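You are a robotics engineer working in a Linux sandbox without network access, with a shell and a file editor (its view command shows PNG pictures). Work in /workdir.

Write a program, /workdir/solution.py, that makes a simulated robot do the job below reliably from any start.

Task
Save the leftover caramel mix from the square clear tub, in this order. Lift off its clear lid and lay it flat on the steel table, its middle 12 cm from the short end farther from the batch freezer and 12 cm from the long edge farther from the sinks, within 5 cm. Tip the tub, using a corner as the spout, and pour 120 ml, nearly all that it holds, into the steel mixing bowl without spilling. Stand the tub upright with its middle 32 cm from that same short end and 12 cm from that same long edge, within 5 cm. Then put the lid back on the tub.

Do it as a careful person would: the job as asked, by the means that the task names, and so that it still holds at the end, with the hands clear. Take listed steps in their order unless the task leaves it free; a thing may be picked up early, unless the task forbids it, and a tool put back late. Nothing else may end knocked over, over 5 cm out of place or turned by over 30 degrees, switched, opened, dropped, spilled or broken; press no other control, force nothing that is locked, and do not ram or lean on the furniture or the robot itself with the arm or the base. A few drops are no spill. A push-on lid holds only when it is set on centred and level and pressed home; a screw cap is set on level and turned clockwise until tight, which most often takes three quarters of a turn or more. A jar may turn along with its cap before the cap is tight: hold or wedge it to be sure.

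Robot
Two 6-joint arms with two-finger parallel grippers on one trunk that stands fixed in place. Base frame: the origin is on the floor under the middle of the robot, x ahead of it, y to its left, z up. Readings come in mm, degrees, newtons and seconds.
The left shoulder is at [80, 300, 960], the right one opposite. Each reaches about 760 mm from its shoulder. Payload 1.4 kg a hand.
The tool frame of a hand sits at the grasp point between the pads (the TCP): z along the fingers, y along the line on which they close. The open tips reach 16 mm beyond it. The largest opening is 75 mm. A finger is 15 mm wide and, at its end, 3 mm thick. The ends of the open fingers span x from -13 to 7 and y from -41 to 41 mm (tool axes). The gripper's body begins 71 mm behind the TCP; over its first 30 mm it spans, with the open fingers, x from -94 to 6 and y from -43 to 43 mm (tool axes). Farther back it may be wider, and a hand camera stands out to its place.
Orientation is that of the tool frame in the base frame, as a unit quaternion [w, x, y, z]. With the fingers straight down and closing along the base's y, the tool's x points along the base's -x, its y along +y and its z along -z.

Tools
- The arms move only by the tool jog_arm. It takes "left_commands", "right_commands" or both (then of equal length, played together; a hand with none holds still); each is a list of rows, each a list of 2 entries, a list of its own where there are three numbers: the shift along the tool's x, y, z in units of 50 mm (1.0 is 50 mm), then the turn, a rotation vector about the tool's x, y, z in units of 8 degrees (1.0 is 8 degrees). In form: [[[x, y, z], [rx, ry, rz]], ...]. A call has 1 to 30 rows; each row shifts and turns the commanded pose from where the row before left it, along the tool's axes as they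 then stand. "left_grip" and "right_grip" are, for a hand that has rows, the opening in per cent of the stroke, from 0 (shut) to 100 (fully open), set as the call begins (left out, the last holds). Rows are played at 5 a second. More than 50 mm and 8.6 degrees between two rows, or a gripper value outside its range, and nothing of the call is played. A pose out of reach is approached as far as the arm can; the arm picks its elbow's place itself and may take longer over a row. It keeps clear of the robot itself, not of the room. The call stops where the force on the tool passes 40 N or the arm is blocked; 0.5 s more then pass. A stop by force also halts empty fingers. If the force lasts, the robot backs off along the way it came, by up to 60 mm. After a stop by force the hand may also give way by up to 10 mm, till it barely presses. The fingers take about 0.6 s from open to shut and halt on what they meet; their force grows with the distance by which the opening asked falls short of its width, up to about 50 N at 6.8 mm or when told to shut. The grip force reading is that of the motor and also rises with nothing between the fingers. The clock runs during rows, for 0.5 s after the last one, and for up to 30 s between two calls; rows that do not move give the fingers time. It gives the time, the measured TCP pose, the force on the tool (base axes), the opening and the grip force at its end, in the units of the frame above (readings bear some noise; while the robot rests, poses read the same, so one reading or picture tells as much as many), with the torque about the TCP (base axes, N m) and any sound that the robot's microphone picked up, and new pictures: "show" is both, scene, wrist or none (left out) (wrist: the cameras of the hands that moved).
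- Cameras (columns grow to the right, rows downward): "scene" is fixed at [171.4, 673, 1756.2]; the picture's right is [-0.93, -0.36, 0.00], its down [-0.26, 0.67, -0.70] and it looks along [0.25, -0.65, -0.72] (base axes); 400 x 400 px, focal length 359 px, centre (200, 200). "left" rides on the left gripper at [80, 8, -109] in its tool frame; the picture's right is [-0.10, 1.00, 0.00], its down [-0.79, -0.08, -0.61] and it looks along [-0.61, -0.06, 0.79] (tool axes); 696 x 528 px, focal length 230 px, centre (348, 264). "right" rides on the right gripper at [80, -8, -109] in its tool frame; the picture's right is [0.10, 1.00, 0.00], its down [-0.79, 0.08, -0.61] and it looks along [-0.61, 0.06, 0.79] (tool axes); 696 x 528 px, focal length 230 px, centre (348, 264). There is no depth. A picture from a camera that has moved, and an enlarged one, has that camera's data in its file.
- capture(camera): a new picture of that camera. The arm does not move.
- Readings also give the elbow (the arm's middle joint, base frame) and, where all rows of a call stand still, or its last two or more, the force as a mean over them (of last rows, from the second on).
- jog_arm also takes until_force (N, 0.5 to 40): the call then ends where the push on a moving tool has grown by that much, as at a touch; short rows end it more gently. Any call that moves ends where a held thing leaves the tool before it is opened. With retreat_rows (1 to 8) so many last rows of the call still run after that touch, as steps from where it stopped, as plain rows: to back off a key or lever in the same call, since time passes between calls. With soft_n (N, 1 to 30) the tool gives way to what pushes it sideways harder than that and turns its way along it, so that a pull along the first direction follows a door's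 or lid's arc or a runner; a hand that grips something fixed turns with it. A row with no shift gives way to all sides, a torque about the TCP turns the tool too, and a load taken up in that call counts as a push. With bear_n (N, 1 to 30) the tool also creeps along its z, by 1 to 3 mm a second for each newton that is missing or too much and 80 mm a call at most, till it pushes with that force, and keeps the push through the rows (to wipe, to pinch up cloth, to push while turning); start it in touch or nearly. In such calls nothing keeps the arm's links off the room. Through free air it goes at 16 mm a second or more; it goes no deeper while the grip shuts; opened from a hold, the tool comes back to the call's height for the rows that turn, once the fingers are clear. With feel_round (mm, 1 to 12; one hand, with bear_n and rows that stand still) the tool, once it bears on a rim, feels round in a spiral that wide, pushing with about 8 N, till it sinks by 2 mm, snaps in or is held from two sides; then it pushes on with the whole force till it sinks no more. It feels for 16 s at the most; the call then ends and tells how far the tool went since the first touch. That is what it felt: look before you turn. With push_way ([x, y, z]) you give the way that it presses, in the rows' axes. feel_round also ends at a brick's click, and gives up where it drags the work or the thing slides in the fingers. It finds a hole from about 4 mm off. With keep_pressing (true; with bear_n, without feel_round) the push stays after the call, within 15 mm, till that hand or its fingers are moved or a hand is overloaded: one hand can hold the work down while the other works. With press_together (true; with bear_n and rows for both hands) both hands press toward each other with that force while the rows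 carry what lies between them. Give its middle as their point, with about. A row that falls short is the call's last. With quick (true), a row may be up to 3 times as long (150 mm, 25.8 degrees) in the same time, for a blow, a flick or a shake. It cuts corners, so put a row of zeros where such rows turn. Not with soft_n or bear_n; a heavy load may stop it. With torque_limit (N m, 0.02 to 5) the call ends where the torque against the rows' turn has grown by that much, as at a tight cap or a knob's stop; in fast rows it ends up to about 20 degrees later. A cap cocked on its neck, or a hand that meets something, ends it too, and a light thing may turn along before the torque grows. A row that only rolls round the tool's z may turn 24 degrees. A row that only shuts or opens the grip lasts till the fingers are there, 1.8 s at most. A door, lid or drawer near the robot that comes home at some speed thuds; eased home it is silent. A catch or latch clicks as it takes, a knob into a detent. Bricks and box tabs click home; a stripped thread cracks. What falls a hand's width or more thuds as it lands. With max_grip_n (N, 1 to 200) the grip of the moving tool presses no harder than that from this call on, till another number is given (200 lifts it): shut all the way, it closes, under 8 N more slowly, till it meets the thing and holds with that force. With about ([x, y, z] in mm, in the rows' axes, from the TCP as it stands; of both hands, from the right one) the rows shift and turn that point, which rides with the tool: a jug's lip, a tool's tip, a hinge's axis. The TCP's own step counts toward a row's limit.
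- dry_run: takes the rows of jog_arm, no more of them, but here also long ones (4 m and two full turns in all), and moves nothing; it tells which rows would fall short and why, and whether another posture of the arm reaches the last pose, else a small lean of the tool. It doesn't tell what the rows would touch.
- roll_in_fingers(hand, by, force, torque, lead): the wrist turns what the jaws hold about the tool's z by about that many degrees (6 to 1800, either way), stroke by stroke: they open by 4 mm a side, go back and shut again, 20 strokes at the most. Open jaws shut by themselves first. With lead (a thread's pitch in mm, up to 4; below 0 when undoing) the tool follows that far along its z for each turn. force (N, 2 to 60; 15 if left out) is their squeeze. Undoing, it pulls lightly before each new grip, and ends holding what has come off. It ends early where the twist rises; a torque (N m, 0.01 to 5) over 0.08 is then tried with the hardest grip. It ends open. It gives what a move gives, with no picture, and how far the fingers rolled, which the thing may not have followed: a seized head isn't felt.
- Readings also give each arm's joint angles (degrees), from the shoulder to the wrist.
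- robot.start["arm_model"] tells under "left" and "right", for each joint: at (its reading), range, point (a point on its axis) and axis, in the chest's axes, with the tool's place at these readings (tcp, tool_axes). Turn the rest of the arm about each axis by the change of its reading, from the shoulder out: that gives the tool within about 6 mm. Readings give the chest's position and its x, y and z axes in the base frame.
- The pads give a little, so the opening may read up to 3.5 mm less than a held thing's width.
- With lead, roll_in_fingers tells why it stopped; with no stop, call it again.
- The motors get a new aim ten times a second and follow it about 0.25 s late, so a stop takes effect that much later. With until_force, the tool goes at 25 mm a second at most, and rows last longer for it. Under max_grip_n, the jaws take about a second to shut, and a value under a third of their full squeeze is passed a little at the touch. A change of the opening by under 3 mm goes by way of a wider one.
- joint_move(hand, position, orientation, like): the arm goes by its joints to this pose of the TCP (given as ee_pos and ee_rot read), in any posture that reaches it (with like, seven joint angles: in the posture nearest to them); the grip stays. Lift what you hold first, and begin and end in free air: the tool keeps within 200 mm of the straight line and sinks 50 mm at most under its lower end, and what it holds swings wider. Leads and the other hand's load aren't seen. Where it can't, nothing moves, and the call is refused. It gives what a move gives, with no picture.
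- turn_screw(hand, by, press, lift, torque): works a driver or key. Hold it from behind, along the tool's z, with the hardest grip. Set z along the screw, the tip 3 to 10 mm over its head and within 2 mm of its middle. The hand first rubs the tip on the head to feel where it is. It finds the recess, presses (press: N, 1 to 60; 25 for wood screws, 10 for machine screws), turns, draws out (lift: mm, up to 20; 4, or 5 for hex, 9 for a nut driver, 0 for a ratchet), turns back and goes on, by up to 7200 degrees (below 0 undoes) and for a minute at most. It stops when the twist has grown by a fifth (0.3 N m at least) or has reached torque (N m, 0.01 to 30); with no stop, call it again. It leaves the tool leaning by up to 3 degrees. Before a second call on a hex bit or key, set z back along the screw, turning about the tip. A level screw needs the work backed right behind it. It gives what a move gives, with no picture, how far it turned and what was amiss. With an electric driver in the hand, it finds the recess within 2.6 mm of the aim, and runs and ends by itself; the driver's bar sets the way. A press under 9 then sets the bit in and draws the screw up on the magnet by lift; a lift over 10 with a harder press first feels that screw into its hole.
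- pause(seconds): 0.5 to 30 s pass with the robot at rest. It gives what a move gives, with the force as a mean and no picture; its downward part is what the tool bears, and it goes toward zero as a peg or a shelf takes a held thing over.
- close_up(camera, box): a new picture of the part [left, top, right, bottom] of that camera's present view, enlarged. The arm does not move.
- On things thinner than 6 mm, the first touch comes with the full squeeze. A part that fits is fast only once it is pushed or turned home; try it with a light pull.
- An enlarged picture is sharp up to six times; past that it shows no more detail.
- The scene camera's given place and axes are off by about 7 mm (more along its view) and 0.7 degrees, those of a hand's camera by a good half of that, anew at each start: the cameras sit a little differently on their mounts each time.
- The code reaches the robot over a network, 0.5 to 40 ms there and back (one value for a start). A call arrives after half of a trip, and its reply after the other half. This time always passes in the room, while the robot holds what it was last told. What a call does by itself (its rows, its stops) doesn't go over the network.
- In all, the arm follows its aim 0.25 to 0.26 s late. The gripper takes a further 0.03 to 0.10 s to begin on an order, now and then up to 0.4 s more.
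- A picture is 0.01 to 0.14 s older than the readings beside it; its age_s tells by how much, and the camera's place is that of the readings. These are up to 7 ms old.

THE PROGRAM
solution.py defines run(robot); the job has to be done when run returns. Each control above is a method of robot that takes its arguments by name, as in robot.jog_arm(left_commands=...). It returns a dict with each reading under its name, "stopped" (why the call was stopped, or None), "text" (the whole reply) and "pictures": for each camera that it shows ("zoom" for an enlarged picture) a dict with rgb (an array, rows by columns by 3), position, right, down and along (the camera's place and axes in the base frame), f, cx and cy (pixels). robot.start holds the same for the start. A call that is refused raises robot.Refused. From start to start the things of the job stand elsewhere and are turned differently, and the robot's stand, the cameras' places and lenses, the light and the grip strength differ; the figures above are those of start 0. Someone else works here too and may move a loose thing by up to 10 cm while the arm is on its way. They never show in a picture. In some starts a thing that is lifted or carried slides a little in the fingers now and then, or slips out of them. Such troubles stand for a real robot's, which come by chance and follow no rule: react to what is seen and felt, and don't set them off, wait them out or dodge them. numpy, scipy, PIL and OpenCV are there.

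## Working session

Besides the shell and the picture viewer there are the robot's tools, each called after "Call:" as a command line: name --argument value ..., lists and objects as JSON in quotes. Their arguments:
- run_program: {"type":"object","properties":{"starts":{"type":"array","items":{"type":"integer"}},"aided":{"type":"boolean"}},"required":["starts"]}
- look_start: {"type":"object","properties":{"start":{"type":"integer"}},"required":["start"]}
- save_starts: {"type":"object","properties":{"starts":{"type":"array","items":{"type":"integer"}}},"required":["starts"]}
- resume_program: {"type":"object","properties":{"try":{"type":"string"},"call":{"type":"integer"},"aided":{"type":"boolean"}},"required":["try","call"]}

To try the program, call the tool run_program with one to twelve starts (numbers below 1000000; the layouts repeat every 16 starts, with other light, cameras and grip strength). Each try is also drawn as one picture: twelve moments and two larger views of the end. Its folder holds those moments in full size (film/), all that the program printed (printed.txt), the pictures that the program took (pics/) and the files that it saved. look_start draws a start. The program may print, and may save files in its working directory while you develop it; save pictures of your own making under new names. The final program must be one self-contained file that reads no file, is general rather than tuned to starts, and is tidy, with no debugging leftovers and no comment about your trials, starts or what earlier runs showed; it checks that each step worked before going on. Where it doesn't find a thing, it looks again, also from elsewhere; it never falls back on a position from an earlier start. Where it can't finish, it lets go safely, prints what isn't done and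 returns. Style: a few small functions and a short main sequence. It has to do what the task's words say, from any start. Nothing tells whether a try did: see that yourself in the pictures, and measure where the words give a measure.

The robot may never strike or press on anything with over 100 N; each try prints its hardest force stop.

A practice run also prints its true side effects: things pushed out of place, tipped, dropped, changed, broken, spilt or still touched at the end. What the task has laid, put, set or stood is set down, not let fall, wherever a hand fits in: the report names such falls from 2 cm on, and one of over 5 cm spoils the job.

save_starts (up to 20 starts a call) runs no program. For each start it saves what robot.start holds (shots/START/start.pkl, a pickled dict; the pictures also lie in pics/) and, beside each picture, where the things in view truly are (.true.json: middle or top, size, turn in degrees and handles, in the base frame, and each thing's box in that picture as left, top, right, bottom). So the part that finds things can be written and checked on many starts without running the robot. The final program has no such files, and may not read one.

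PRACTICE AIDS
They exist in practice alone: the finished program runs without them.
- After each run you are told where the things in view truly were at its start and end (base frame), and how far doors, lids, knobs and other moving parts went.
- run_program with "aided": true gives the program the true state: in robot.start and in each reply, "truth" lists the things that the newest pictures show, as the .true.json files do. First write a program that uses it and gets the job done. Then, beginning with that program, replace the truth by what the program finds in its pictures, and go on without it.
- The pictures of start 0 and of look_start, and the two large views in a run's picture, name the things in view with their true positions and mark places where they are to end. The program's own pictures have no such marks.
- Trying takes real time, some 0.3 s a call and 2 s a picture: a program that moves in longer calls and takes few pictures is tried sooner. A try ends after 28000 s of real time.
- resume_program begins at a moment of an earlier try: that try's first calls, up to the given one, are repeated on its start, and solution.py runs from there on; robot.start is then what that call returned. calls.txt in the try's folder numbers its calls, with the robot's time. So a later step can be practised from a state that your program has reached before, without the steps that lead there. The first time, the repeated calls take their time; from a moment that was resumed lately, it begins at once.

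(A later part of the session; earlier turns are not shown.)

View /workdir/pics/a.png

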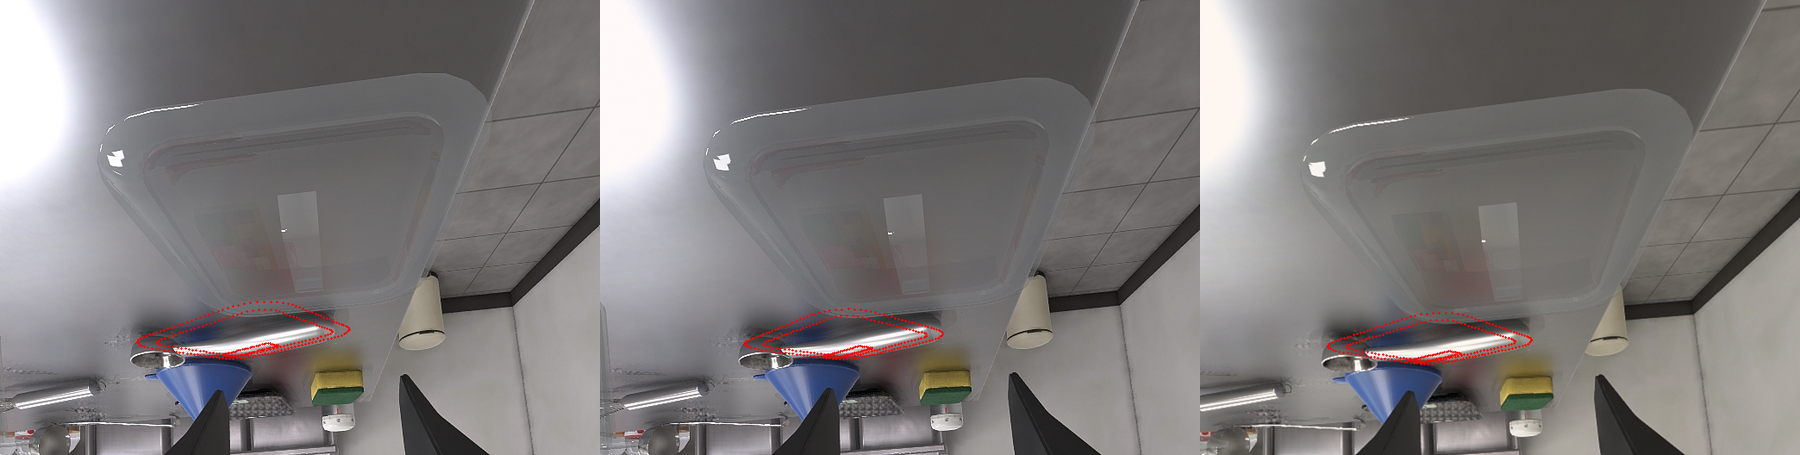

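```bash
cd /workdir && cat src/build.sh && cat src/a_head.py && cat src/b_see.py
```

```text
#!/bin/bash
cd /workdir/src
cat a_head.py b_see.py c_arm.py d_steps.py > ../solution.py
if [ "$1" != final ]; then cat z_dev.py >> ../solution.py; for x in "$@"; do echo "$x" >> ../solution.py; done; fi
python -m py_compile ../solution.py && wc -l ../solution.py; rm -rf ../__pycache__
"""Takes the lid off the clear tub, pours the caramel into the bowl, stands the tub at its place and closes it.

Lengths are in mm and angles in degrees, in the base frame. A pose is a pair (position, rotation matrix);
a thing's position is the middle of its underside, and its x axis runs along its longer side.
"""
import itertools

import cv2
import numpy as np
from scipy.ndimage import map_coordinates, maximum_filter, median_filter
from scipy.optimize import minimize
from scipy.spatial.transform import Rotation

TABLE = 890.0                               # height of the table top
LID_PLACE = np.array([118, -120, 0])        # from the table's near left corner
TUB_PLACE = np.array([120, -320, 0])
SEAT = np.array([0, 0, 97])                 # the seated lid, from the tub
CARRY = TABLE + 163                         # height of the hand that carries the lid
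TABLE_LEAN = 55                             # a hand that leans more has its camera on the table
FULL, REST, MOST_REST = 135, 12, 15         # ml in the tub: at first, after pouring, and at most after pouring
LEFT_AREA, RIGHT_AREA = (520, 20), (520, -280)      # middles of the areas that the hands' cameras search first
UP = np.array([0, 0, 1.0])


class Trouble(Exception):
    """A step did not go as it should."""


# ---------------------------------------------------------------- geometry

def spin(vector):
    return cv2.Rodrigues(np.radians(np.array(vector, float)))[0]


def turn(axis, angle):
    return spin(np.eye(3)['xyz'.index(axis)] * angle)


def rotvec(R):
    return Rotation.from_matrix(R).as_rotvec(degrees=True)


def heading(R, near=0):
    """The direction of a thing's long side, the way round that lies nearest to the given one."""
    return (np.degrees(np.arctan2(R[1, 0], R[0, 0])) - near + 90) % 180 - 90 + near


def apart(a, b):
    return np.hypot(*(a - b)[:2])


def away(p, other, distance, most=np.inf):
    """The level shift that takes a point at least that far from another."""
    return (p - other) * [1, 1, 0] / apart(p, other) * np.clip(distance - apart(p, other), 0, most)


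def between(a, b, step, turn_step):
    """Evenly spaced poses from a to b, without a."""
    w = rotvec(a[1].T @ b[1])
    n = int(np.ceil(max(np.linalg.norm(b[0] - a[0]) / step, np.linalg.norm(w) / turn_step, 1e-6)))
    return [(a[0] + (b[0] - a[0]) * k / n, a[1] @ spin(w * k / n)) for k in range(1, n + 1)]


def hand(azimuth, lean):
    """Fingers leaning forward from straight down, closing across the azimuth."""
    return turn('z', azimuth) @ turn('y', 180 - lean)


# ---------------------------------------------------------------- seeing

def polyline(points, step=5.0):
    """A line cut into equal pieces, as an array of [start, end] pairs."""
    points = np.array(points, float)
    run = np.r_[0, np.cumsum(np.linalg.norm(np.diff(points, axis=0), axis=1))]
    at = np.linspace(0, run[-1], int(run[-1] / step) + 1)
    cut = np.stack([np.interp(at, run, c) for c in points.T], 1)
    return np.stack([cut[:-1], cut[1:]], 1)


def outline(a, b, r, z):
    """A level rectangle with half sides a and b and corner radius r."""
    t = np.radians(np.arange(1, 362, 2))
    return polyline(np.c_[np.sign(np.cos(t)) * (a - r) + r * np.cos(t),
                          np.sign(np.sin(t)) * (b - r) + r * np.sin(t), z + 0 * t])


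HANDLE = polyline([[-30, -9.3, 17], [30, -9.3, 17], [30, 9.3, 17], [-30, 9.3, 17], [-30, -9.3, 17]], 2.5)
HANDLE_FROM_BEHIND = np.concatenate([polyline([[-41, y, 5], [-30, y, 17], [30, y, 17]], 3) for y in (-9.2, 9.2)] +
                                    [polyline([[x, -9.2, z], [x, 9.2, z]], 1) for x, z in ((-41, 5), (31, 17))])
LID = np.concatenate([outline(88, 81, 35, 4), outline(71, 64, 19, 4), HANDLE])
RIM = np.concatenate([outline(88, 81, 35, 99), outline(73.5, 66.5, 20, 99)])
CARAMEL = outline(66, 59, 21, 14)
FULL_TUB = np.concatenate([RIM, CARAMEL])
CLOSED_TUB = np.concatenate([LID + SEAT, CARAMEL])
BODY = np.concatenate([outline(62, 55, 18, 2), outline(67, 60, 20, 10), outline(72.5, 65.5, 20, 80)])[:, 0]
BOWL = outline(129, 129, 129, 123)


def edge_field(layers, sigma):
    """Each pixel's edge direction as a doubled angle; faint edges count nearly as much as strong ones."""
    smooth = cv2.GaussianBlur(layers, (0, 0), sigma)
    along = cv2.Sobel(smooth, -1, 0, 1) - 1j * cv2.Sobel(smooth, -1, 1, 0)
    power = (np.abs(along) ** 2).sum(2)
    if np.isnan(power).all():
        return np.zeros(power.shape, np.complex64)
    noise = np.nanpercentile(power, 30) + 0.01
    return (np.nan_to_num((along ** 2).sum(2)) / (np.nan_to_num(power) + 12 * noise)).astype(np.complex64)


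def blur(field, sigma):
    return cv2.GaussianBlur(field.real, (0, 0), sigma) + 1j * cv2.GaussianBlur(field.imag, (0, 0), sigma)


class View:
    """A picture and its camera. Pixels are complex numbers: column + row * 1j."""

    def __init__(self, picture):
        self.rgb = picture['rgb']
        self.position = np.array(picture['position'], float)
        self.axes = np.array([picture[k] for k in ('right', 'down', 'along')], float).T
        self.f, self.centre = picture['f'], complex(picture['cx'] - 0.5, picture['cy'] - 0.5)
        self.fields = None
        self.layers = self.rgb.astype(np.float32) @ np.float32([[0.33, 0.15], [0.34, 0], [0.33, -0.15]])

    def carry(self, old, new):
        """Moves the camera as it would ride from the old pose to the new."""
        R = new[1] @ old[1].T
        self.position, self.axes = new[0] + R @ (self.position - old[0]), R @ self.axes
        return self

    def project(self, points):
        d = (points - self.position) @ self.axes
        return self.centre + self.f * (d[..., 0] + 1j * d[..., 1]) / np.maximum(d[..., 2], 1)

    def lines(self):
        """The straight lines in the picture: the normals of their planes of sight, and their lengths."""
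        grey = cv2.cvtColor(self.rgb, cv2.COLOR_RGB2GRAY)
        ends = cv2.createLineSegmentDetector(cv2.LSD_REFINE_STD, 0.8, 0.6, 1.0).detect(grey)[0].reshape(-1, 2, 2)
        column, row = ends.mean(1).T
        gripper = (row > 225) & (abs(column - 348) < 215) & (map_coordinates(grey, [row, column], order=0) < 70)
        length = np.linalg.norm(ends[:, 0] - ends[:, 1], axis=1)
        u = (ends @ [1, 1j] - self.centre) / self.f
        rays = np.stack([u.real, u.imag, np.ones(u.shape)], -1) @ self.axes.T
        normals = np.cross(rays[:, 0], rays[:, 1])
        keep = (length > 18) & ~gripper
        return (normals / np.linalg.norm(normals, axis=1, keepdims=True))[keep], length[keep]

    def edges_on_plane(self, xs, ys, z):
        """The edge field of the picture laid onto a level plane; rows run along y."""
        u = self.project(np.stack([*np.meshgrid(xs, ys), np.full((len(ys), len(xs)), z)], -1))
        pixels = self.f * (xs[1] - xs[0]) / np.linalg.norm([xs.mean(), ys.mean(), z] - self.position)
        smooth = cv2.GaussianBlur(self.layers, (0, 0), max(0.3, pixels / 2))
        flat = cv2.remap(smooth, np.float32(u.real), np.float32(u.imag), cv2.INTER_CUBIC, borderValue=(np.nan,) * 2)
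        return edge_field(flat, 1.0)

    def search(self, model, near, reach):
        """The likeliest upright poses of a model within reach of a point."""
        n, pad, yaws = int(reach / 2), 70, np.arange(0, 180, 4)
        grid = np.arange(-2 * (n + pad), 2 * (n + pad) + 1.0)
        middles, ways = model.mean(1), (model[:, 1] - model[:, 0]) @ [1, 1j, 0]
        fields = {z: blur(self.edges_on_plane(near[0] + grid, near[1] + grid, near[2] + z), 2.0)[::2, ::2]
                  for z in set(middles[:, 2])}
        votes = np.zeros((len(yaws), 2 * n + 1, 2 * n + 1), np.float32)
        for vote, twist in zip(votes, np.exp(1j * np.radians(yaws))):
            for at, way, z in zip(middles @ [1, 1j, 0] * twist / 2, ways * twist, middles[:, 2]):
                i, j = pad + round(at.imag), pad + round(at.real)
                vote += (fields[z][i:i + 2 * n + 1, j:j + 2 * n + 1] * np.complex64(way.conjugate() / way)).real
        peaks = np.argwhere(votes == maximum_filter(votes, (5, 5, 5), mode='wrap'))
        best = peaks[np.argsort(-votes[tuple(peaks.T)])[:6]]
        return [(near + [2 * (j - n), 2 * (i - n), 0], turn('z', yaws[k])) for k, i, j in best]

    def focus(self, p):
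        """Prepares a coarse and a fine edge field for things at a point's distance."""
        sharp = edge_field(self.layers, 1.2)
        self.fields = [blur(sharp, mm * self.f / np.linalg.norm(p - self.position)) for mm in (2.0, 0.7)]

    def match(self, model, p, R, fine=True):
        """How well the picture's edges run along the model's, up to 1."""
        u = self.project(p + model @ R.T)
        at, way = u.mean(-1), u[..., 1] - u[..., 0]
        return (map_coordinates(self.fields[fine], [at.imag, at.real], order=1) * way.conj() / way).real.mean(-1)

    def fit(self, model, guesses):
        """Refines the guessed poses in all six freedoms; gives the best as (match, position, rotation)."""
        self.focus(guesses[0][0])
        pivot, found = model.mean((0, 1)), []
        for p, R in guesses:
            def shifted(x):
                turned = spin(x[3:] / 2) @ R
                return p + x[:3] + (R - turned) @ pivot, turned

            def cost(x, fine):
                return np.sum((x[2:5] / [12, 5, 5]) ** 2) - 100 * self.match(model, *shifted(x), fine)

            x = np.zeros(6)
            for fine in (False, True):
                x = minimize(cost, x, (fine,), 'L-BFGS-B', options=dict(eps=0.05, maxiter=30, ftol=1e-4)).x
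            found.append((self.match(model, *shifted(x)), *shifted(x)))
        return max(found, key=lambda f: f[0])

    def shift_of(self, model, p, R, reach):
        """The level shift of a pose at which a model matches best; a near match is favoured."""
        shifts = np.mgrid[-reach:reach:141j, -reach:reach:141j, 0:1].reshape(3, -1).T
        self.focus(p)
        matches = self.match(model, (p + shifts)[:, None, None], R)
        return shifts[np.argmax(matches * (100 - np.linalg.norm(shifts, axis=1).clip(0, 15)))]

    def tub_shift(self, p, R, reach):
        """Where the tub stands, from a pose; judged by its outline below the rim, which no lid hides."""
        u = self.project(p + BODY @ R.T)
        hull = BODY[cv2.convexHull(np.float32(np.c_[u.real, u.imag]), returnPoints=False).ravel()]
        line = polyline(np.r_[hull, hull[:1]])
        return self.shift_of(line[line[..., 2].max(1) < 75], p, R, reach)

    def caramel_area(self, point):
        """The area in square mm of the caramel-coloured patch at a point."""
        rgb = cv2.GaussianBlur(self.rgb, (0, 0), 1).astype(float)
        warmth = (rgb[..., 0] - rgb[..., 2]) / (rgb.sum(2) + 30)
        patches = cv2.connectedComponents(np.uint8(warmth > np.median(warmth) + 0.055), connectivity=4)[1]
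        mm = np.linalg.norm(point - self.position) / self.f
        rows, columns = np.indices(patches.shape)
        near = patches[(np.abs(columns + 1j * rows - self.project(point)) * mm < 25) & (patches > 0)]
        return (patches == np.bincount(near).argmax()).sum() * mm ** 2 if len(near) else 0


def upright(model, p, R):
    """A fitted pose with its slight tilt taken out, about the model's top."""
    top = UP * model[..., 2].max()
    return p + R @ top - top, turn('z', heading(R))


def table_corner(views, tub):
    """The table's near left corner: going outward from the tub, the first long lines that two views share."""
    def first_line(at, supports):
        sharp = [maximum_filter(s - np.maximum(median_filter(s, 41), 0), 9) for s in supports]
        shared = np.flatnonzero(np.sort(sharp, 0)[-2] > 0.35)
        if not len(shared):
            raise Trouble("the table's edges were not found")
        around = slice(shared[0], shared[0] + 12)
        return at[around][np.sum(supports, 0)[around].argmax()]

    xs, ys = tub[0] - np.arange(30, 450, 2.0), tub[1] + np.arange(-100, 330, 2.0)
    x = first_line(xs, [-v.edges_on_plane(xs[::-1], ys, tub[2]).real.mean(0)[::-1] for v in views])
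    xs, ys = x + np.arange(20, 400, 2.0), tub[1] + np.arange(150, 750, 2.0)
    y = first_line(ys, [v.edges_on_plane(xs, ys, tub[2]).real.mean(1) for v in views])
    return np.array([x, y, tub[2]])
```

```bash
cd /workdir && cat src/c_arm.py && cat src/z_dev.py
```

```text
# ---------------------------------------------------------------- arms

LOW = np.array([-140, -88, 30, -88, -88, -118.0])       # base, shoulder, elbow, wrist pitch, yaw, roll
HIGH = np.array([140, 118, 175, 88, 88, 118.0])
LINKS = np.array([264, 252.3, 74])
ELBOW_ZERO = 13.75
WRIST = np.array([-43.7, 0, -166.3])                    # from the TCP, in tool axes
GRIPPER = np.array([*itertools.product((6, -20, -45, -70), (-43, 43), (-71, -101)), (90, -20, -109), (90, 20, -109)])
PARK = [-10, -26, 80, 82, 0, 0]                         # of the left arm; the right one mirrors it
LOOKOUTS = [[-15, -40, 115, 65, 0, 0], [5, -30, 90, 80, 0, 0], [-35, -15, 75, 78, 0, 0]]


class Arm:
    """One arm with its camera. It learns how far its wrist is from the readings and its joints from their aims."""

    def __init__(self, robot, side):
        self.robot, self.side, self.sign = robot, side, 1 if side == 'left' else -1
        self.shoulder = np.array([60, 300 * self.sign, 960.0])
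        self.offset = np.zeros(6)
        self.picked = None
        self.read(robot.start)
        self.command = self.reading
        self.settle()
        self.eye = View(robot.start['pictures'][side]).carry(self.reading, (np.zeros(3), np.eye(3)))

    def pose(self, q):
        slopes = np.radians(np.cumsum(q[1:4]) - [0, ELBOW_ZERO, 0])
        R = turn('z', q[0]) @ turn('y', sum(q[1:4])) @ turn('x', q[4]) @ turn('z', q[5])
        wrist = turn('z', q[0]) @ [20 + LINKS @ np.sin(slopes), 0, LINKS @ np.cos(slopes)]
        return self.shoulder + wrist - R @ WRIST, R

    def joints(self, p, R):
        """The joint angles for a pose; beyond the arm's length the elbow reads straight."""
        w = p + R @ WRIST - self.shoulder
        base = np.degrees(np.arctan2(w[1], w[0]))
        M = turn('z', -base) @ R
        slope = np.arctan2(M[0, 2], M[2, 2]) % (2 * np.pi)
        (a, b, c), r, h = LINKS, np.hypot(w[0], w[1]) - 20, w[2]
        r, h = r - c * np.sin(slope), h - c * np.cos(slope)
        bend = np.arccos(np.clip((r * r + h * h - a * a - b * b) / (2 * a * b), -1, 1))
        shoulder = np.degrees(np.arctan2(r, h) - np.arctan2(b * np.sin(bend), a + b * np.cos(bend)))
        elbow = np.degrees(bend) + ELBOW_ZERO
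        yaw, roll = np.degrees([-np.arcsin(np.clip(M[1, 2], -1, 1)), np.arctan2(M[1, 0], M[1, 1])])
        return np.array([base, shoulder, elbow, np.degrees(slope) - shoulder - elbow, yaw, roll])

    def room(self, *poses):
        """How far the joints stay from their limits at these poses."""
        q = np.array([self.joints(*pose) for pose in poses]) - self.offset
        return min((q - LOW).min(), (HIGH - q).min())

    def read(self, reply):
        w, x, y, z = reply[self.side + '_ee_rot']
        self.reading = np.array(reply[self.side + '_ee_pos'], float), Rotation.from_quat([x, y, z, w]).as_matrix()
        self.p, self.R = self.pose(self.joints(*self.reading) + self.offset)
        self.gap = reply[self.side + '_finger_gap']

    def settle(self):
        """Takes where the hand has come to rest as its aim."""
        self.aim = self.p, self.R
        self.lag = self.joints(*self.command) - self.joints(*self.aim)

    def follow(self, poses, step=30, turn_step=6, learn=1.0, slack=np.inf, opening=None, rest=0):
        """Moves in straight lines through the poses; gives False if the hand is held up by more than the slack.

        Pass learn=0 where the hand touches something.
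        """
        way = [self.aim]
        for goal in poses:
            way += between(way[-1], goal, step, turn_step)
        if poses and self.room(*way[1:]) < min(-2, self.room(way[0]) - 0.5):
            raise Trouble(f'the {self.side} hand cannot reach {way[-1][0].round()}')
        rows, command = [], self.command
        for aim in way[1:]:
            q = np.clip(self.joints(*aim) + self.lag, LOW + [0, 1, -8, 1, 1, 1], HIGH - 1)
            for p, R in between(command, self.pose(q), 48, 8):
                rows.append([(command[1].T @ (p - command[0]) / 50).tolist(), (rotvec(command[1].T @ R) / 8).tolist()])
                command = p, R
        rows += [[[0, 0, 0], [0, 0, 0]]] * rest
        grip = {} if opening is None else {self.side + '_grip': opening / 0.75}
        for i in range(0, len(rows), 30):
            reply = self.robot.jog_arm(**{self.side + '_commands': rows[i:i + 30]}, **grip)
            self.read(reply)
            if reply['stopped'] or poses and 'out of reach' in reply['text']:
                self.command = self.reading
                self.settle()
                raise Trouble(f"the {self.side} arm stopped: {reply['stopped'] or 'out of reach'}")
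        self.aim, self.command = way[-1], command
        if self.picked and opening is None and self.gap < 6:
            self.settle()
            raise Trouble(f'the {self.side} hand lost what it held')
        if self.p[2] - self.aim[0][2] > slack:
            return False
        self.lag += learn * (self.joints(*command) - self.joints(self.p, self.R) - self.lag)
        return True

    def move(self, p, R=None, **how):
        return self.follow([(p, self.aim[1] if R is None else R)], **how)

    def shift(self, by, **how):
        self.move(self.aim[0] + by, **how)

    def swing(self, p, R, **how):
        """Goes to a pose by turning the joints evenly."""
        a, b = self.joints(*self.aim), self.joints(p, R)
        self.follow([self.pose(a + (b - a) * k / 4) for k in range(1, 5)], **how)

    def posture(self, q):
        self.swing(*self.pose(np.multiply(q, [self.sign, 1, 1, 1, 1, 1]) + self.offset))

    def raised(self, pose, by):
        """The pose lifted, and drawn back as far as the arm's reach asks."""
        for back in range(0, 200, 10):
            high = pose[0] + [-back, 0, by], pose[1]
            if self.room(high) > 3:
                break
        return high

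    def lower(self, p, R):
        """Comes down on a pose, and a little beyond if need be; tells whether the hand came to rest on something."""
        self.move(*self.raised((p, R), 64), step=20, learn=0.8)
        height, free = 48, self.move(*self.raised((p, R), 48), step=8, learn=0.7, slack=16)
        while height > -20:
            step, before = 12 if free and height > 12 else 4, self.p[2]
            height -= step
            goal = self.raised((p, R), height) if height > 12 else (p + UP * height, R)
            free = self.move(*goal, step=6, learn=0.7 * (free and height >= 12), slack=5 + max(height, 0) / 5)
            if not free and before - self.p[2] < step / 4:
                return True
        return False

    def grip(self, opening):
        self.follow([], opening=opening, rest=4, learn=0)

    def grasp(self, least, most):
        self.grip(0)
        if not least < self.gap < most:
            raise Trouble(f'the {self.side} hand missed its hold')
        self.picked = self.p, self.aim[1]

    def let_go(self):
        """Opens the fingers and draws the hand out along them, then up clear of the things."""
        self.picked = None
        self.grip(66)
        self.settle()
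        across = self.R[:, 1]
        out = self.p + 65 * (UP - across * across[2]), self.R
        self.move(*self.raised(out, 0), step=9, learn=0.5)
        self.move(*self.raised(out, max(TABLE + 180 - out[0][2], 0)))

    def withdraw(self):
        """Puts back what the hand still holds, lets go and parks."""
        if self.picked and self.gap > 6:
            self.move(*self.raised(self.picked, 155))
            self.lower(*self.picked)
        if self.picked or self.p[2] < TABLE + 170:
            self.let_go()
        self.posture(PARK)

    def view(self, points=None):
        """A picture from the hand's camera, enlarged around the points if there are any."""
        if points is None:
            picture = self.robot.capture(camera=self.side)['pictures'][self.side]
        else:
            u = self.eye.project((points - self.p) @ self.R).ravel()
            size = np.array(self.eye.rgb.shape[1::-1])
            low, high = np.clip([[u.real.min(), u.imag.min()], [u.real.max(), u.imag.max()]], 0, size)
            half = size / 2 * np.clip(((high - low) / size).max(), 0.2, 1)
            middle = np.clip((low + high) / 2, half, size - half)
            box = np.r_[middle - half, middle + half].round().astype(int).tolist()
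            picture = self.robot.close_up(camera=self.side, box=box)['pictures']['zoom']
        return View(picture).carry(self.reading, (self.p, self.R))

    def look_around(self, aside):
        """Takes wide pictures, and finds the wrist's offsets at which the room's lines in them come out square."""
        shots = []
        for q in LOOKOUTS:
            self.posture(np.add(q, [aside, 0, 0, -aside / 2, 0, 0]))
            view = self.view()
            shots.append((view, self.p, self.R, self.joints(self.p, self.R), *view.lines()))

        def squareness(changes, tolerance):
            total = 0
            for _, _, R, q, normals, length in shots:
                wrists = Rotation.from_euler('YXZ', np.atleast_2d(changes) + [sum(q[1:4]), *q[4:]], degrees=True)
                askew = np.abs(turn('z', q[0]) @ wrists.as_matrix() @ (normals @ R).T).min(1)
                total += (length.clip(0, 150) / (1 + askew ** 2 / (tolerance ** 2 + (0.35 / length) ** 2))).sum(1)
            return total

        grid = np.array(list(itertools.product(np.arange(-10.5, 11, 1.5), repeat=3)))
        change = grid[squareness(grid, 0.018).argmax()]
        for size in (0.5, 0.15):
            change = change + (grid * size / 7)[squareness(change + grid * size / 7, 0.007).argmax()]
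        change = np.r_[0, 0, 0, change]
        self.offset = self.offset + change
        self.p, self.R = self.pose(self.joints(*self.reading) + self.offset)
        self.settle()
        return [view.carry((p, R), self.pose(q + change)) for view, p, R, q, _, _ in shots]




# ================= development diagnostics (not part of the final program)
import pickle, traceback, sys
np.set_printoptions(precision=1, suppress=True, linewidth=200)
KNOWN, DATA, CLOCK, TARGET = {}, [], [0, 0], [None]
PEEK = PROBE = False
def log(*a):
    with open('log.txt', 'a') as f: print(f'[{CLOCK[1]:3d} {CLOCK[0]:5.1f}]', *a, file=f)
_print = print
def print(*a, **k):
    _print(*a, **k)
    if 'file' not in k: log('PRINT', *a)
def state():
    return ' | '.join(f"{n[:5]} {[int(c) for c in KNOWN[n]['centre']]} y{KNOWN[n]['yaw']:.0f} t{KNOWN[n]['tilt']}" for n in ('pan lid', 'clear tub', 'steel mixing bowl') if n in KNOWN)
class Spy:
    def __init__(s, robot):
        s.robot, s.start, s.Refused = robot, robot.start, robot.Refused; s.take(robot.start)
    def take(s, r):
        for t in r.get('truth') or []: KNOWN[t['name']] = t
        CLOCK[0] = r.get('time_s', CLOCK[0])
    def __getattr__(s, n):
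        def call(**k):
            r = getattr(s.robot, n)(**k); s.take(r); CLOCK[1] += 1
            t = r['text'].lower()
            if r.get('stopped') or 'sound' in t or 'heard' in t or 'reach' in t:
                log('REPLY', ' / '.join(l for l in r['text'].split('\n') if not l.startswith(('left_', 'right_', 'chest', 'time_s')))[:500])
            return r
        return call
def model_name(m):
    return next((k for k, v in globals().items() if v is m), '?')
def callers():
    return [f.name for f in traceback.extract_stack()[:-2] if f.name not in ('move', 'shift', 'follow', 'swing', 'posture', 'grip', '<genexpr>', '<listcomp>')]
_fit, _follow, _init, _run, _left, _off, _put = View.fit, Arm.follow, View.__init__, run, caramel_left, View.tub_shift, put_lid
def init(s, picture):
    _init(s, picture); s.raw = picture
def keep(v, **k):
    DATA.append(dict(pic=v.raw, position=v.position, axes=v.axes, truth=dict(KNOWN), call=CLOCK[1], **k))
def fit(s, model, guesses, *a, **k):
    r = _fit(s, model, guesses, *a, **k); name = model_name(model); who = '.'.join(callers()[-2:])
    t = KNOWN.get({'LID': 'pan lid', 'BOWL': 'steel mixing bowl'}.get(name, 'clear tub')); p, R = upright(model, *r[1:3]); e = ''
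    if t: e = f"err {p - (np.array(t['centre']) - [0, 0, t['size'][2] / 2])} yaw {heading(R, t['yaw']) - t['yaw']:.1f}"
    log(f'FIT {len(DATA)} {who} {name} {r[0]:.2f}', f'hd {s.match(HANDLE, *r[1:]):.2f}' if name == 'LID' else '', f'{p} h{heading(R):.0f}', e)
    keep(s, who=who, name=name, guesses=guesses, result=r)
    return r
def off(s, p, R, reach):
    r = _off(s, p, R, reach); log(f'OFFSET {len(DATA)} {reach} {r[:2]}', state()); keep(s, who='offset', name='', result=(r, p, R)); return r
_lid_offset = lid_offset
def lid_offset(*a):
    r = _lid_offset(*a); log(f'SEATED {r:.1f}', state()); return r
def follow(s, poses, **k):
    try: r = _follow(s, poses, **k)
    finally: log('  ', s.side[0], *callers()[-2:], s.aim[0], 'err', s.p - s.aim[0], 'rot', rotvec(s.R @ s.aim[1].T), 'gap', s.gap, 'room', round(s.room(s.aim)))
    who = callers()
    if KNOWN and PEEK and (k.get('opening') is not None and not poses or who[-1] == 'seat_lid'):
        s.robot.capture(camera='scene'); log('TRUE', who[-1], state(), 'tcp', s.p)
    return r
def caramel_left(pinch):
    r = _left(pinch); arm = pinch.arm
    log(f'POOL {r:.1f}', state(), {k: v for k, v in KNOWN.get('clear tub', {}).items() if k not in ('name', 'centre', 'size', 'yaw', 'tilt', 'box')})
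    return r
ERR = None
def put_lid(arm, goal, *a):
    log('PUT', goal[0], round(heading(goal[1])), a)
    if ERR and on_tub(goal[0]):
        e = ERR.pop(0); log('ERR', e); goal = goal[0] + [*e[:2], 0], turn('z', e[2]) @ goal[1]
    _put(arm, goal, *a)
View.fit, Arm.follow, View.__init__, View.tub_shift = fit, follow, init, off
def run(robot):
    try: _run(Spy(robot))
    except BaseException: print(traceback.format_exc()[-700:])
    pickle.dump(DATA, open('data.pkl', 'wb'))
SAMPLE = None
_withdraw = Job.withdraw
def sample(job):
    if not SAMPLE or traceback.extract_stack()[-2].name != 'run': return _withdraw(job)
    rng = np.random.default_rng(int(job.corner[0] * 100))
    seat = job.lid
    for k in range(SAMPLE):
        try:
            jiggle = k % 3 == 2
            r, a = (rng.uniform(9, 18), rng.uniform(0, 6.28)) if jiggle else (rng.uniform(4, 14), rng.uniform(0, 6.28))
            e, yaw = np.array([r * np.cos(a), r * np.sin(a), 0]), rng.uniform(-7, 7) if jiggle else rng.uniform(-3, 3)
            log('SAMPLE', k, e, round(yaw, 1), 'jiggle' if jiggle else '')
            goal = seat[0] + e, turn('z', yaw) @ seat[1]
            job.move_lid(goal); job.lid = seat
            if jiggle: seat_lid(job.left)
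            job.left.let_go(); job.find_lid(); lid_offset(job.left, job.tub)
            if jiggle and KNOWN['pan lid']['centre'][2] < 997: seat = job.lid
        except Trouble as t:
            log('PRINT sample trouble', t); _withdraw(job); job.find_lid()
    _withdraw(job)
Job.withdraw = sample
WEDGE = None
_pour = Job.pour
def wedge_shots(job, label):
    pinch, arm = job.pinch, job.right
    arm.robot.pause(seconds=5)
    T = arm.R @ pinch.R.T; o = arm.p - T @ pinch.p
    for a, pts in ((job.left, o - job.shift + np.concatenate([RIM, CARAMEL]) * [1.4, 1.4, 1] @ T.T), (arm, None), (arm, o + CARAMEL * 1.3 @ T.T)):
        v = a.view(pts)
        keep(v, who='wedge', name=a.side, label=label, pose=(o - job.shift * (a is job.left), T @ turn('z', 90 * pinch.quarter)))
    log('WEDGE', label, state())
def pour(job):
    if not WEDGE: return _pour(job)
    pinch = job.pinch; aim = pinch.aim_pour(job.bowl)
    job.left.swing(*viewpoint(job.left, aim[0] + [0, 90, 260], 330, 0))
    for t in WEDGE:
        if t > 50:
            tip(pinch, aim, t); wedge_shots(job, (t, 45))
            job.right.move(*pinch.pouring(*aim, 25), step=15, turn_step=3); wedge_shots(job, (t, 25))
            job.right.move(*pinch.pouring(*aim, 45), step=15, turn_step=3)
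        else:
            job.right.move(*pinch.pouring(*aim, t), step=15, turn_step=3); job.right.move(*pinch.pouring(*aim, t)); wedge_shots(job, (0, t))
    raise SystemExit
Job.pour = pour
```

```bash
cd /workdir && cat -n src/d_steps.py | sed -n 1,260p
```

```text
     1	# ---------------------------------------------------------------- finding things
     2	
     3	def viewpoint(arm, target, distance, aside):
     4	    """The steepest pose within reach from which the camera sees a point at that distance."""
     5	    azimuth = np.degrees(np.arctan2(*(target - arm.shoulder)[1::-1])) + aside
     6	    for down in range(55, 10, -5):
     7	        R = hand(azimuth, 81 - down)
     8	        p = target - turn('z', azimuth) @ turn('y', down) @ [distance, 0, 0] - R @ arm.eye.position
     9	        if arm.room((p, R)) > 5:
    10	            break
    11	    return p, R
    12	
    13	
    14	def spot(arm, model, near):
    15	    """The upright pose of a thing near a point as the camera sees it from where it is, or None."""
    16	    for scale in (1.5, 2.8, 1.5):
    17	        view = arm.view(near + model * [scale, scale, 1])
    18	        match, p, R = view.fit(model, view.search(model, near, 80 * scale))
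    19	        if model is LID and view.match(HANDLE, p, R) < (0.1 if on_tub(p) else 0.3):
    20	            match = 0
    21	        if scale > 2:
    22	            near = np.r_[p[:2], near[2]]
    23	        elif match > 0.42 and apart(p, near) < 45:
    24	            return upright(model, p, R)
    25	    return None
    26	
    27	
    28	def find(arm, name, model, *places, plausible=lambda p: True):
    29	    """Looks for a thing at each of the places, and then again from other sides."""
    30	    for distance, aside in ((340, 0), (350, 15), (350, -15), (430, 0)):
    31	        for near in places:
    32	            arm.swing(*viewpoint(arm, near + model.mean((0, 1)) * 0.8, distance, aside))
    33	            thing = spot(arm, model, near)
    34	            if thing and plausible(thing[0]):
    35	                return thing
    36	    raise Trouble(f'the {name} was not found')
    37	
    38	
    39	def confirm(arm, model, thing):
    40	    """A close look on the way to a thing; it corrects the pose, or tells that the thing has been moved."""
    41	    def turned(R):
    42	        return heading(thing[1].T @ R)
    43	
    44	    def stayed(p, R):
    45	        return apart(p, thing[0]) < 25 and abs(turned(R)) < 15
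    46	
    47	    view = arm.view(thing[0] + model * 1.3 @ thing[1].T)
    48	    fits = [view.fit(model, guesses) for guesses in ([thing], view.search(model, thing[0], 110))]
    49	    match, p, R = max(fits, key=lambda fit: fit[0] + 0.08 * stayed(*fit[1:]))
    50	    p, R = upright(model, p, R)
    51	    if match < 0.25 or not stayed(p, R):
    52	        raise Trouble('a thing is no longer where it was seen')
    53	    return p, turn('z', turned(R)) @ thing[1]
    54	
    55	
    56	def tub_view(arm, tub):
    57	    return arm.view(tub[0] + BODY * [2.2, 2.2, 1] @ tub[1].T)
    58	
    59	
    60	def watch(arm, tub):
    61	    """Parks an arm with its camera on the tub; gives a check that the tub still stands where it does now."""
    62	    arm.posture(PARK)
    63	    tub = tub[0] + tub_view(arm, tub).tub_shift(*tub, 60), tub[1]
    64	
    65	    def check():
    66	        if np.linalg.norm(tub_view(arm, tub).tub_shift(*tub, 105)) > 25:
    67	            raise Trouble('the tub has been moved')
    68	    return check
    69	
    70	
    71	def clear_of(thing, radius, height, *poses):
    72	    """Whether the gripper's body and its camera stay out of an upright cylinder at these poses."""
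    73	    points = np.concatenate([p + GRIPPER @ R.T for p, R in poses]) - thing
    74	    return ((np.hypot(points[:, 0], points[:, 1]) > radius) | (points[:, 2] > height)).all()
    75	
    76	
    77	# ---------------------------------------------------------------- the lid
    78	
    79	def on_tub(lid):
    80	    return lid[2] > TABLE + 50
    81	
    82	
    83	def lid_grasp(arm, lid, goal, tub):
    84	    """The hand's lean, and its angle to the handle, with which both places are within reach."""
    85	    def reaches(thing, skew, lean):
    86	        R = hand(heading(thing[1], -25) + skew, lean)
    87	        low, high = (thing[0] + UP * 13, R), (thing[0] + UP * 50, R)
    88	        return arm.room(low, high) > 3 and (on_tub(thing[0]) or clear_of(tub, 115, 110, low))
    89	
    90	    options = [(lean + 1.5 * max(lean - TABLE_LEAN, 0) + abs(skew), lean, skew)
    91	               for lean in range(45, 80 if on_tub(lid[0]) else TABLE_LEAN + 1, 2)
    92	               if reaches(goal, 0, min(lean, TABLE_LEAN)) for skew in range(-40, 41, 5) if reaches(lid, skew, lean)]
    93	    if not options:
    94	        raise Trouble('the lid is out of reach')
    95	    return min(options)[1:]
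    96	
    97	
    98	def take_lid(arm, lid, goal, tub):
    99	    """Lifts the lid by its handle; gives the lean with which the hand is to set it down."""
   100	    lean, skew = lid_grasp(arm, lid, goal, tub)
   101	    azimuth = heading(lid[1], -25) + skew
   102	    arm.move(*arm.raised((lid[0] + turn('z', azimuth) @ [-65, 0, 0], hand(azimuth, min(lean, 50))), 100), opening=70)
   103	    lid = confirm(arm, LID, lid)
   104	    azimuth = heading(lid[1], azimuth - skew) + skew
   105	    p = lid[0] + UP * 16
   106	    arm.lower(p, hand(azimuth, lean))
   107	    arm.grasp(12, 24)
   108	    arm.move(p + UP * 25, step=8)
   109	    if not on_tub(p):
   110	        arm.shift(away(p, tub, 215), step=10)
   111	    arm.move(*arm.raised(arm.aim, CARRY - arm.aim[0][2]), step=15)
   112	    return min(lean, TABLE_LEAN)
   113	
   114	
   115	def put_lid(arm, goal, lean):
   116	    """Sets the held lid down; the hand still holds it."""
   117	    p, R = goal[0] + UP * 16, hand(heading(goal[1], -25), lean)
   118	    arm.move(*arm.raised((p, R), CARRY - p[2]))
   119	    if not arm.lower(p, R):
   120	        raise Trouble('the lid met nothing to rest on')
   121	
   122	
   123	def seat_lid(arm):
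   124	    """Bears lightly on the lid with loose fingers and circles, so that it drops into the rim."""
   125	    arm.picked = None
   126	    arm.grip(25)
   127	    p, R = arm.aim[0] - UP * 4, arm.aim[1]
   128	    radii = np.r_[np.linspace(8, 18, 10), np.linspace(18, 8, 10)]
   129	    circle = [p + turn('z', 40 * k) @ [r, 0, 0] for k, r in enumerate(radii)]
   130	    arm.follow([(at, R) for at in [p, *circle, p]], learn=0)
   131	
   132	
   133	def lid_offset(arm, tub):
   134	    """How far the lid's handle lies from the middle of the tub."""
   135	    view = tub_view(arm, tub)
   136	    return apart(view.shift_of(HANDLE_FROM_BEHIND, tub[0] + SEAT, tub[1], 35), view.tub_shift(*tub, 35))
   137	
   138	
   139	# ---------------------------------------------------------------- the tub
   140	
   141	class Pinch:
   142	    """A hold on the tub's side wall. The hand is rolled outward so that rim and wall wedge between the pads."""
   143	    LIFTING = (55, 30, 8, 24), (60, 26, 8, 27), (48, 36, 5, 20), (64, 21, 10, 29)       # lean, depth, along, roll
   144	    SLIDING = *LIFTING, (58, 26, -30, 26)
   145	
   146	    def __init__(self, arm, quarter, kind):
   147	        lean, depth, along, roll = kind
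   148	        self.arm, self.quarter, self.half = arm, quarter, np.array((81, 88) if quarter % 2 else (88, 81))
   149	        self.rolled = turn('x', -arm.sign * roll)
   150	        self.p = np.array([along, arm.sign * (self.half[1] - 8), 100]) - self.rolled @ UP * depth
   151	        self.R = self.rolled @ hand(0, lean)
   152	
   153	    def frame(self, tub):
   154	        """The tub's pose with x along the held wall."""
   155	        return tub[0], turn('z', heading(tub[1]) + 90 * self.quarter)
   156	
   157	    def at(self, frame, back=0, out=0):
   158	        """The hand's pose on the tub, or drawn back and out from it."""
   159	        return frame[0] + frame[1] @ (self.p + self.rolled @ [-back, 0, out]), frame[1] @ self.R
   160	
   161	    def room(self, frame, bowl):
   162	        """The joints' room for this hold, up to 10 degrees; below zero where the bowl is in the way."""
   163	        if not clear_of(bowl, 153, 142, *(self.at(frame, 0, out) for out in (0, 25, 50))):
   164	            return -1
   165	        return min(self.arm.room(self.at(frame), self.at(frame, 0, 65), self.at(frame, 80, 110)), 10)
   166	
   167	    def pouring(self, target, toward, tilt):
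   168	        """The hand's pose with the wall's far corner tipped over a point, the tub just clear of the bowl's rim."""
   169	        T = turn('z', toward) @ turn('y', tilt) @ turn('z', 45)
   170	        spout = np.r_[(self.half - 14) * [1, -1], 100]
   171	        corners = np.array([[60, -57, 0], [60, 57, 0], [-60, -57, 0], [80, -77, 100]])
   172	        height = 155 + max(45 - tilt, 0) / 2 - ((corners - spout) @ T.T)[:, 2].min()
   173	        return self.at((target + turn('z', toward) @ [-15, 0, height] - T @ spout, T))
   174	
   175	    def aim_pour(self, bowl):
   176	        """The point in the bowl and the direction for which the pour is within reach, or None."""
   177	        for short in (0, 20, 40, 55):
   178	            target = bowl - [short, 0, 0]
   179	            room, toward = max((self.arm.room(*(self.pouring(target, toward, t) for t in (10, 45, 92))), toward)
   180	                               for toward in range(-115, -40, 5))
   181	            if room > 4:
   182	                return target, toward
   183	        return None
   184	
   185	
   186	def pinches(arm, kinds):
   187	    return [Pinch(arm, quarter, kind) for kind in kinds for quarter in (0, 1, -1)]
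   188	
   189	
   190	def pouring_pinch(arm, tub, bowl):
   191	    """A pinch with which the tub can be taken, lifted past the bowl and poured, or None."""
   192	    ranked = sorted(((c.room(c.frame(tub), bowl), c) for c in pinches(arm, Pinch.LIFTING)), key=lambda c: -c[0])
   193	    return next((c for room, c in ranked if room > 3 and apart(tub[0], bowl) > 245 and c.aim_pour(bowl)), None)
   194	
   195	
   196	def take_tub(pinch, model, tub):
   197	    """Pinches the tub's wall; gives the tub's pose with x along that wall."""
   198	    arm, frame = pinch.arm, pinch.frame(tub)
   199	    arm.move(*pinch.at(frame, 80, 110), opening=54)
   200	    p, R = confirm(arm, model, tub)
   201	    frame = p, R @ tub[1].T @ frame[1]
   202	    arm.move(*arm.raised(pinch.at(frame, 0, 85), 0))
   203	    arm.move(*arm.raised(pinch.at(frame, 0, 58), 0), step=10, learn=0.7)
   204	    if not all(arm.move(*pinch.at(frame, 0, out), step=10, learn=learn, slack=16) for out, learn in ((8, 0.7), (0, 0))):
   205	        raise Trouble('the fingers came down on the tub')
   206	    arm.grasp(10, 22)
   207	    return frame
   208	
   209	
   210	def slide_tub(arm, model, tub, by, angle, bowl):
   211	    """Slides and turns the tub on the table; gives False if this arm cannot reach."""
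   212	    def moved(frame):
   213	        return frame[0] + by * [1, 1, 0], turn('z', angle) @ frame[1]
   214	
   215	    room, pinch = max(((min(c.room(c.frame(tub), bowl), c.room(moved(c.frame(tub)), bowl)), c)
   216	                       for c in pinches(arm, Pinch.SLIDING)), key=lambda c: c[0])
   217	    if room > 3:
   218	        arm.move(*pinch.at(moved(take_tub(pinch, model, tub))), step=8, turn_step=3, learn=0)
   219	        arm.let_go()
   220	    return room > 3
   221	
   222	
   223	def lift_tub(arm):
   224	    start = arm.aim
   225	    for height in (20, 40, 70, 100, 155):
   226	        arm.move(*arm.raised(start, height), step=12)
   227	
   228	
   229	def hold_over_bowl(pinch, bowl):
   230	    """Brings the tub over the bowl, tilted short of pouring, and follows the bowl if it has been moved."""
   231	    for _ in range(3):
   232	        aim = pinch.aim_pour(bowl)
   233	        if not aim:
   234	            break
   235	        pinch.arm.follow([pinch.pouring(*aim, t) for t in (10, 25, 40)], step=20, turn_step=4)
   236	        pinch.arm.move(*pinch.pouring(*aim, 45), step=15, turn_step=2)
   237	        seen = spot(pinch.arm, BOWL, bowl)
   238	        if not seen:
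   239	            break
   240	        if apart(seen[0], bowl) < 22:
   241	            return bowl, aim
   242	        bowl = np.r_[seen[0][:2], bowl[2]]
   243	    raise Trouble('the tub could not be brought over the bowl')
   244	
   245	
   246	def tip(pinch, aim, tilt):
   247	    """Tips the tub slowly, lets it run and brings it back to where nothing flows."""
   248	    arm = pinch.arm
   249	    for t in (55, 65, tilt - 6, tilt):
   250	        arm.move(*pinch.pouring(*aim, t), step=10, turn_step=1.5)
   251	    arm.robot.pause(seconds=5)
   252	    arm.follow([pinch.pouring(*aim, t) for t in (65, 50)], step=20, turn_step=4)
   253	    arm.move(*pinch.pouring(*aim, 45), step=15, turn_step=2)
   254	
   255	
   256	def caramel_left(pinch):
   257	    """The ml in the tilted tub, from the size of the pool in its lowest corner."""
   258	    arm = pinch.arm
   259	    arm.robot.pause(seconds=2)
   260	    pool = arm.p + arm.R @ pinch.R.T @ (np.r_[(pinch.half - 35) * [1, -1], 15] - pinch.p)
```

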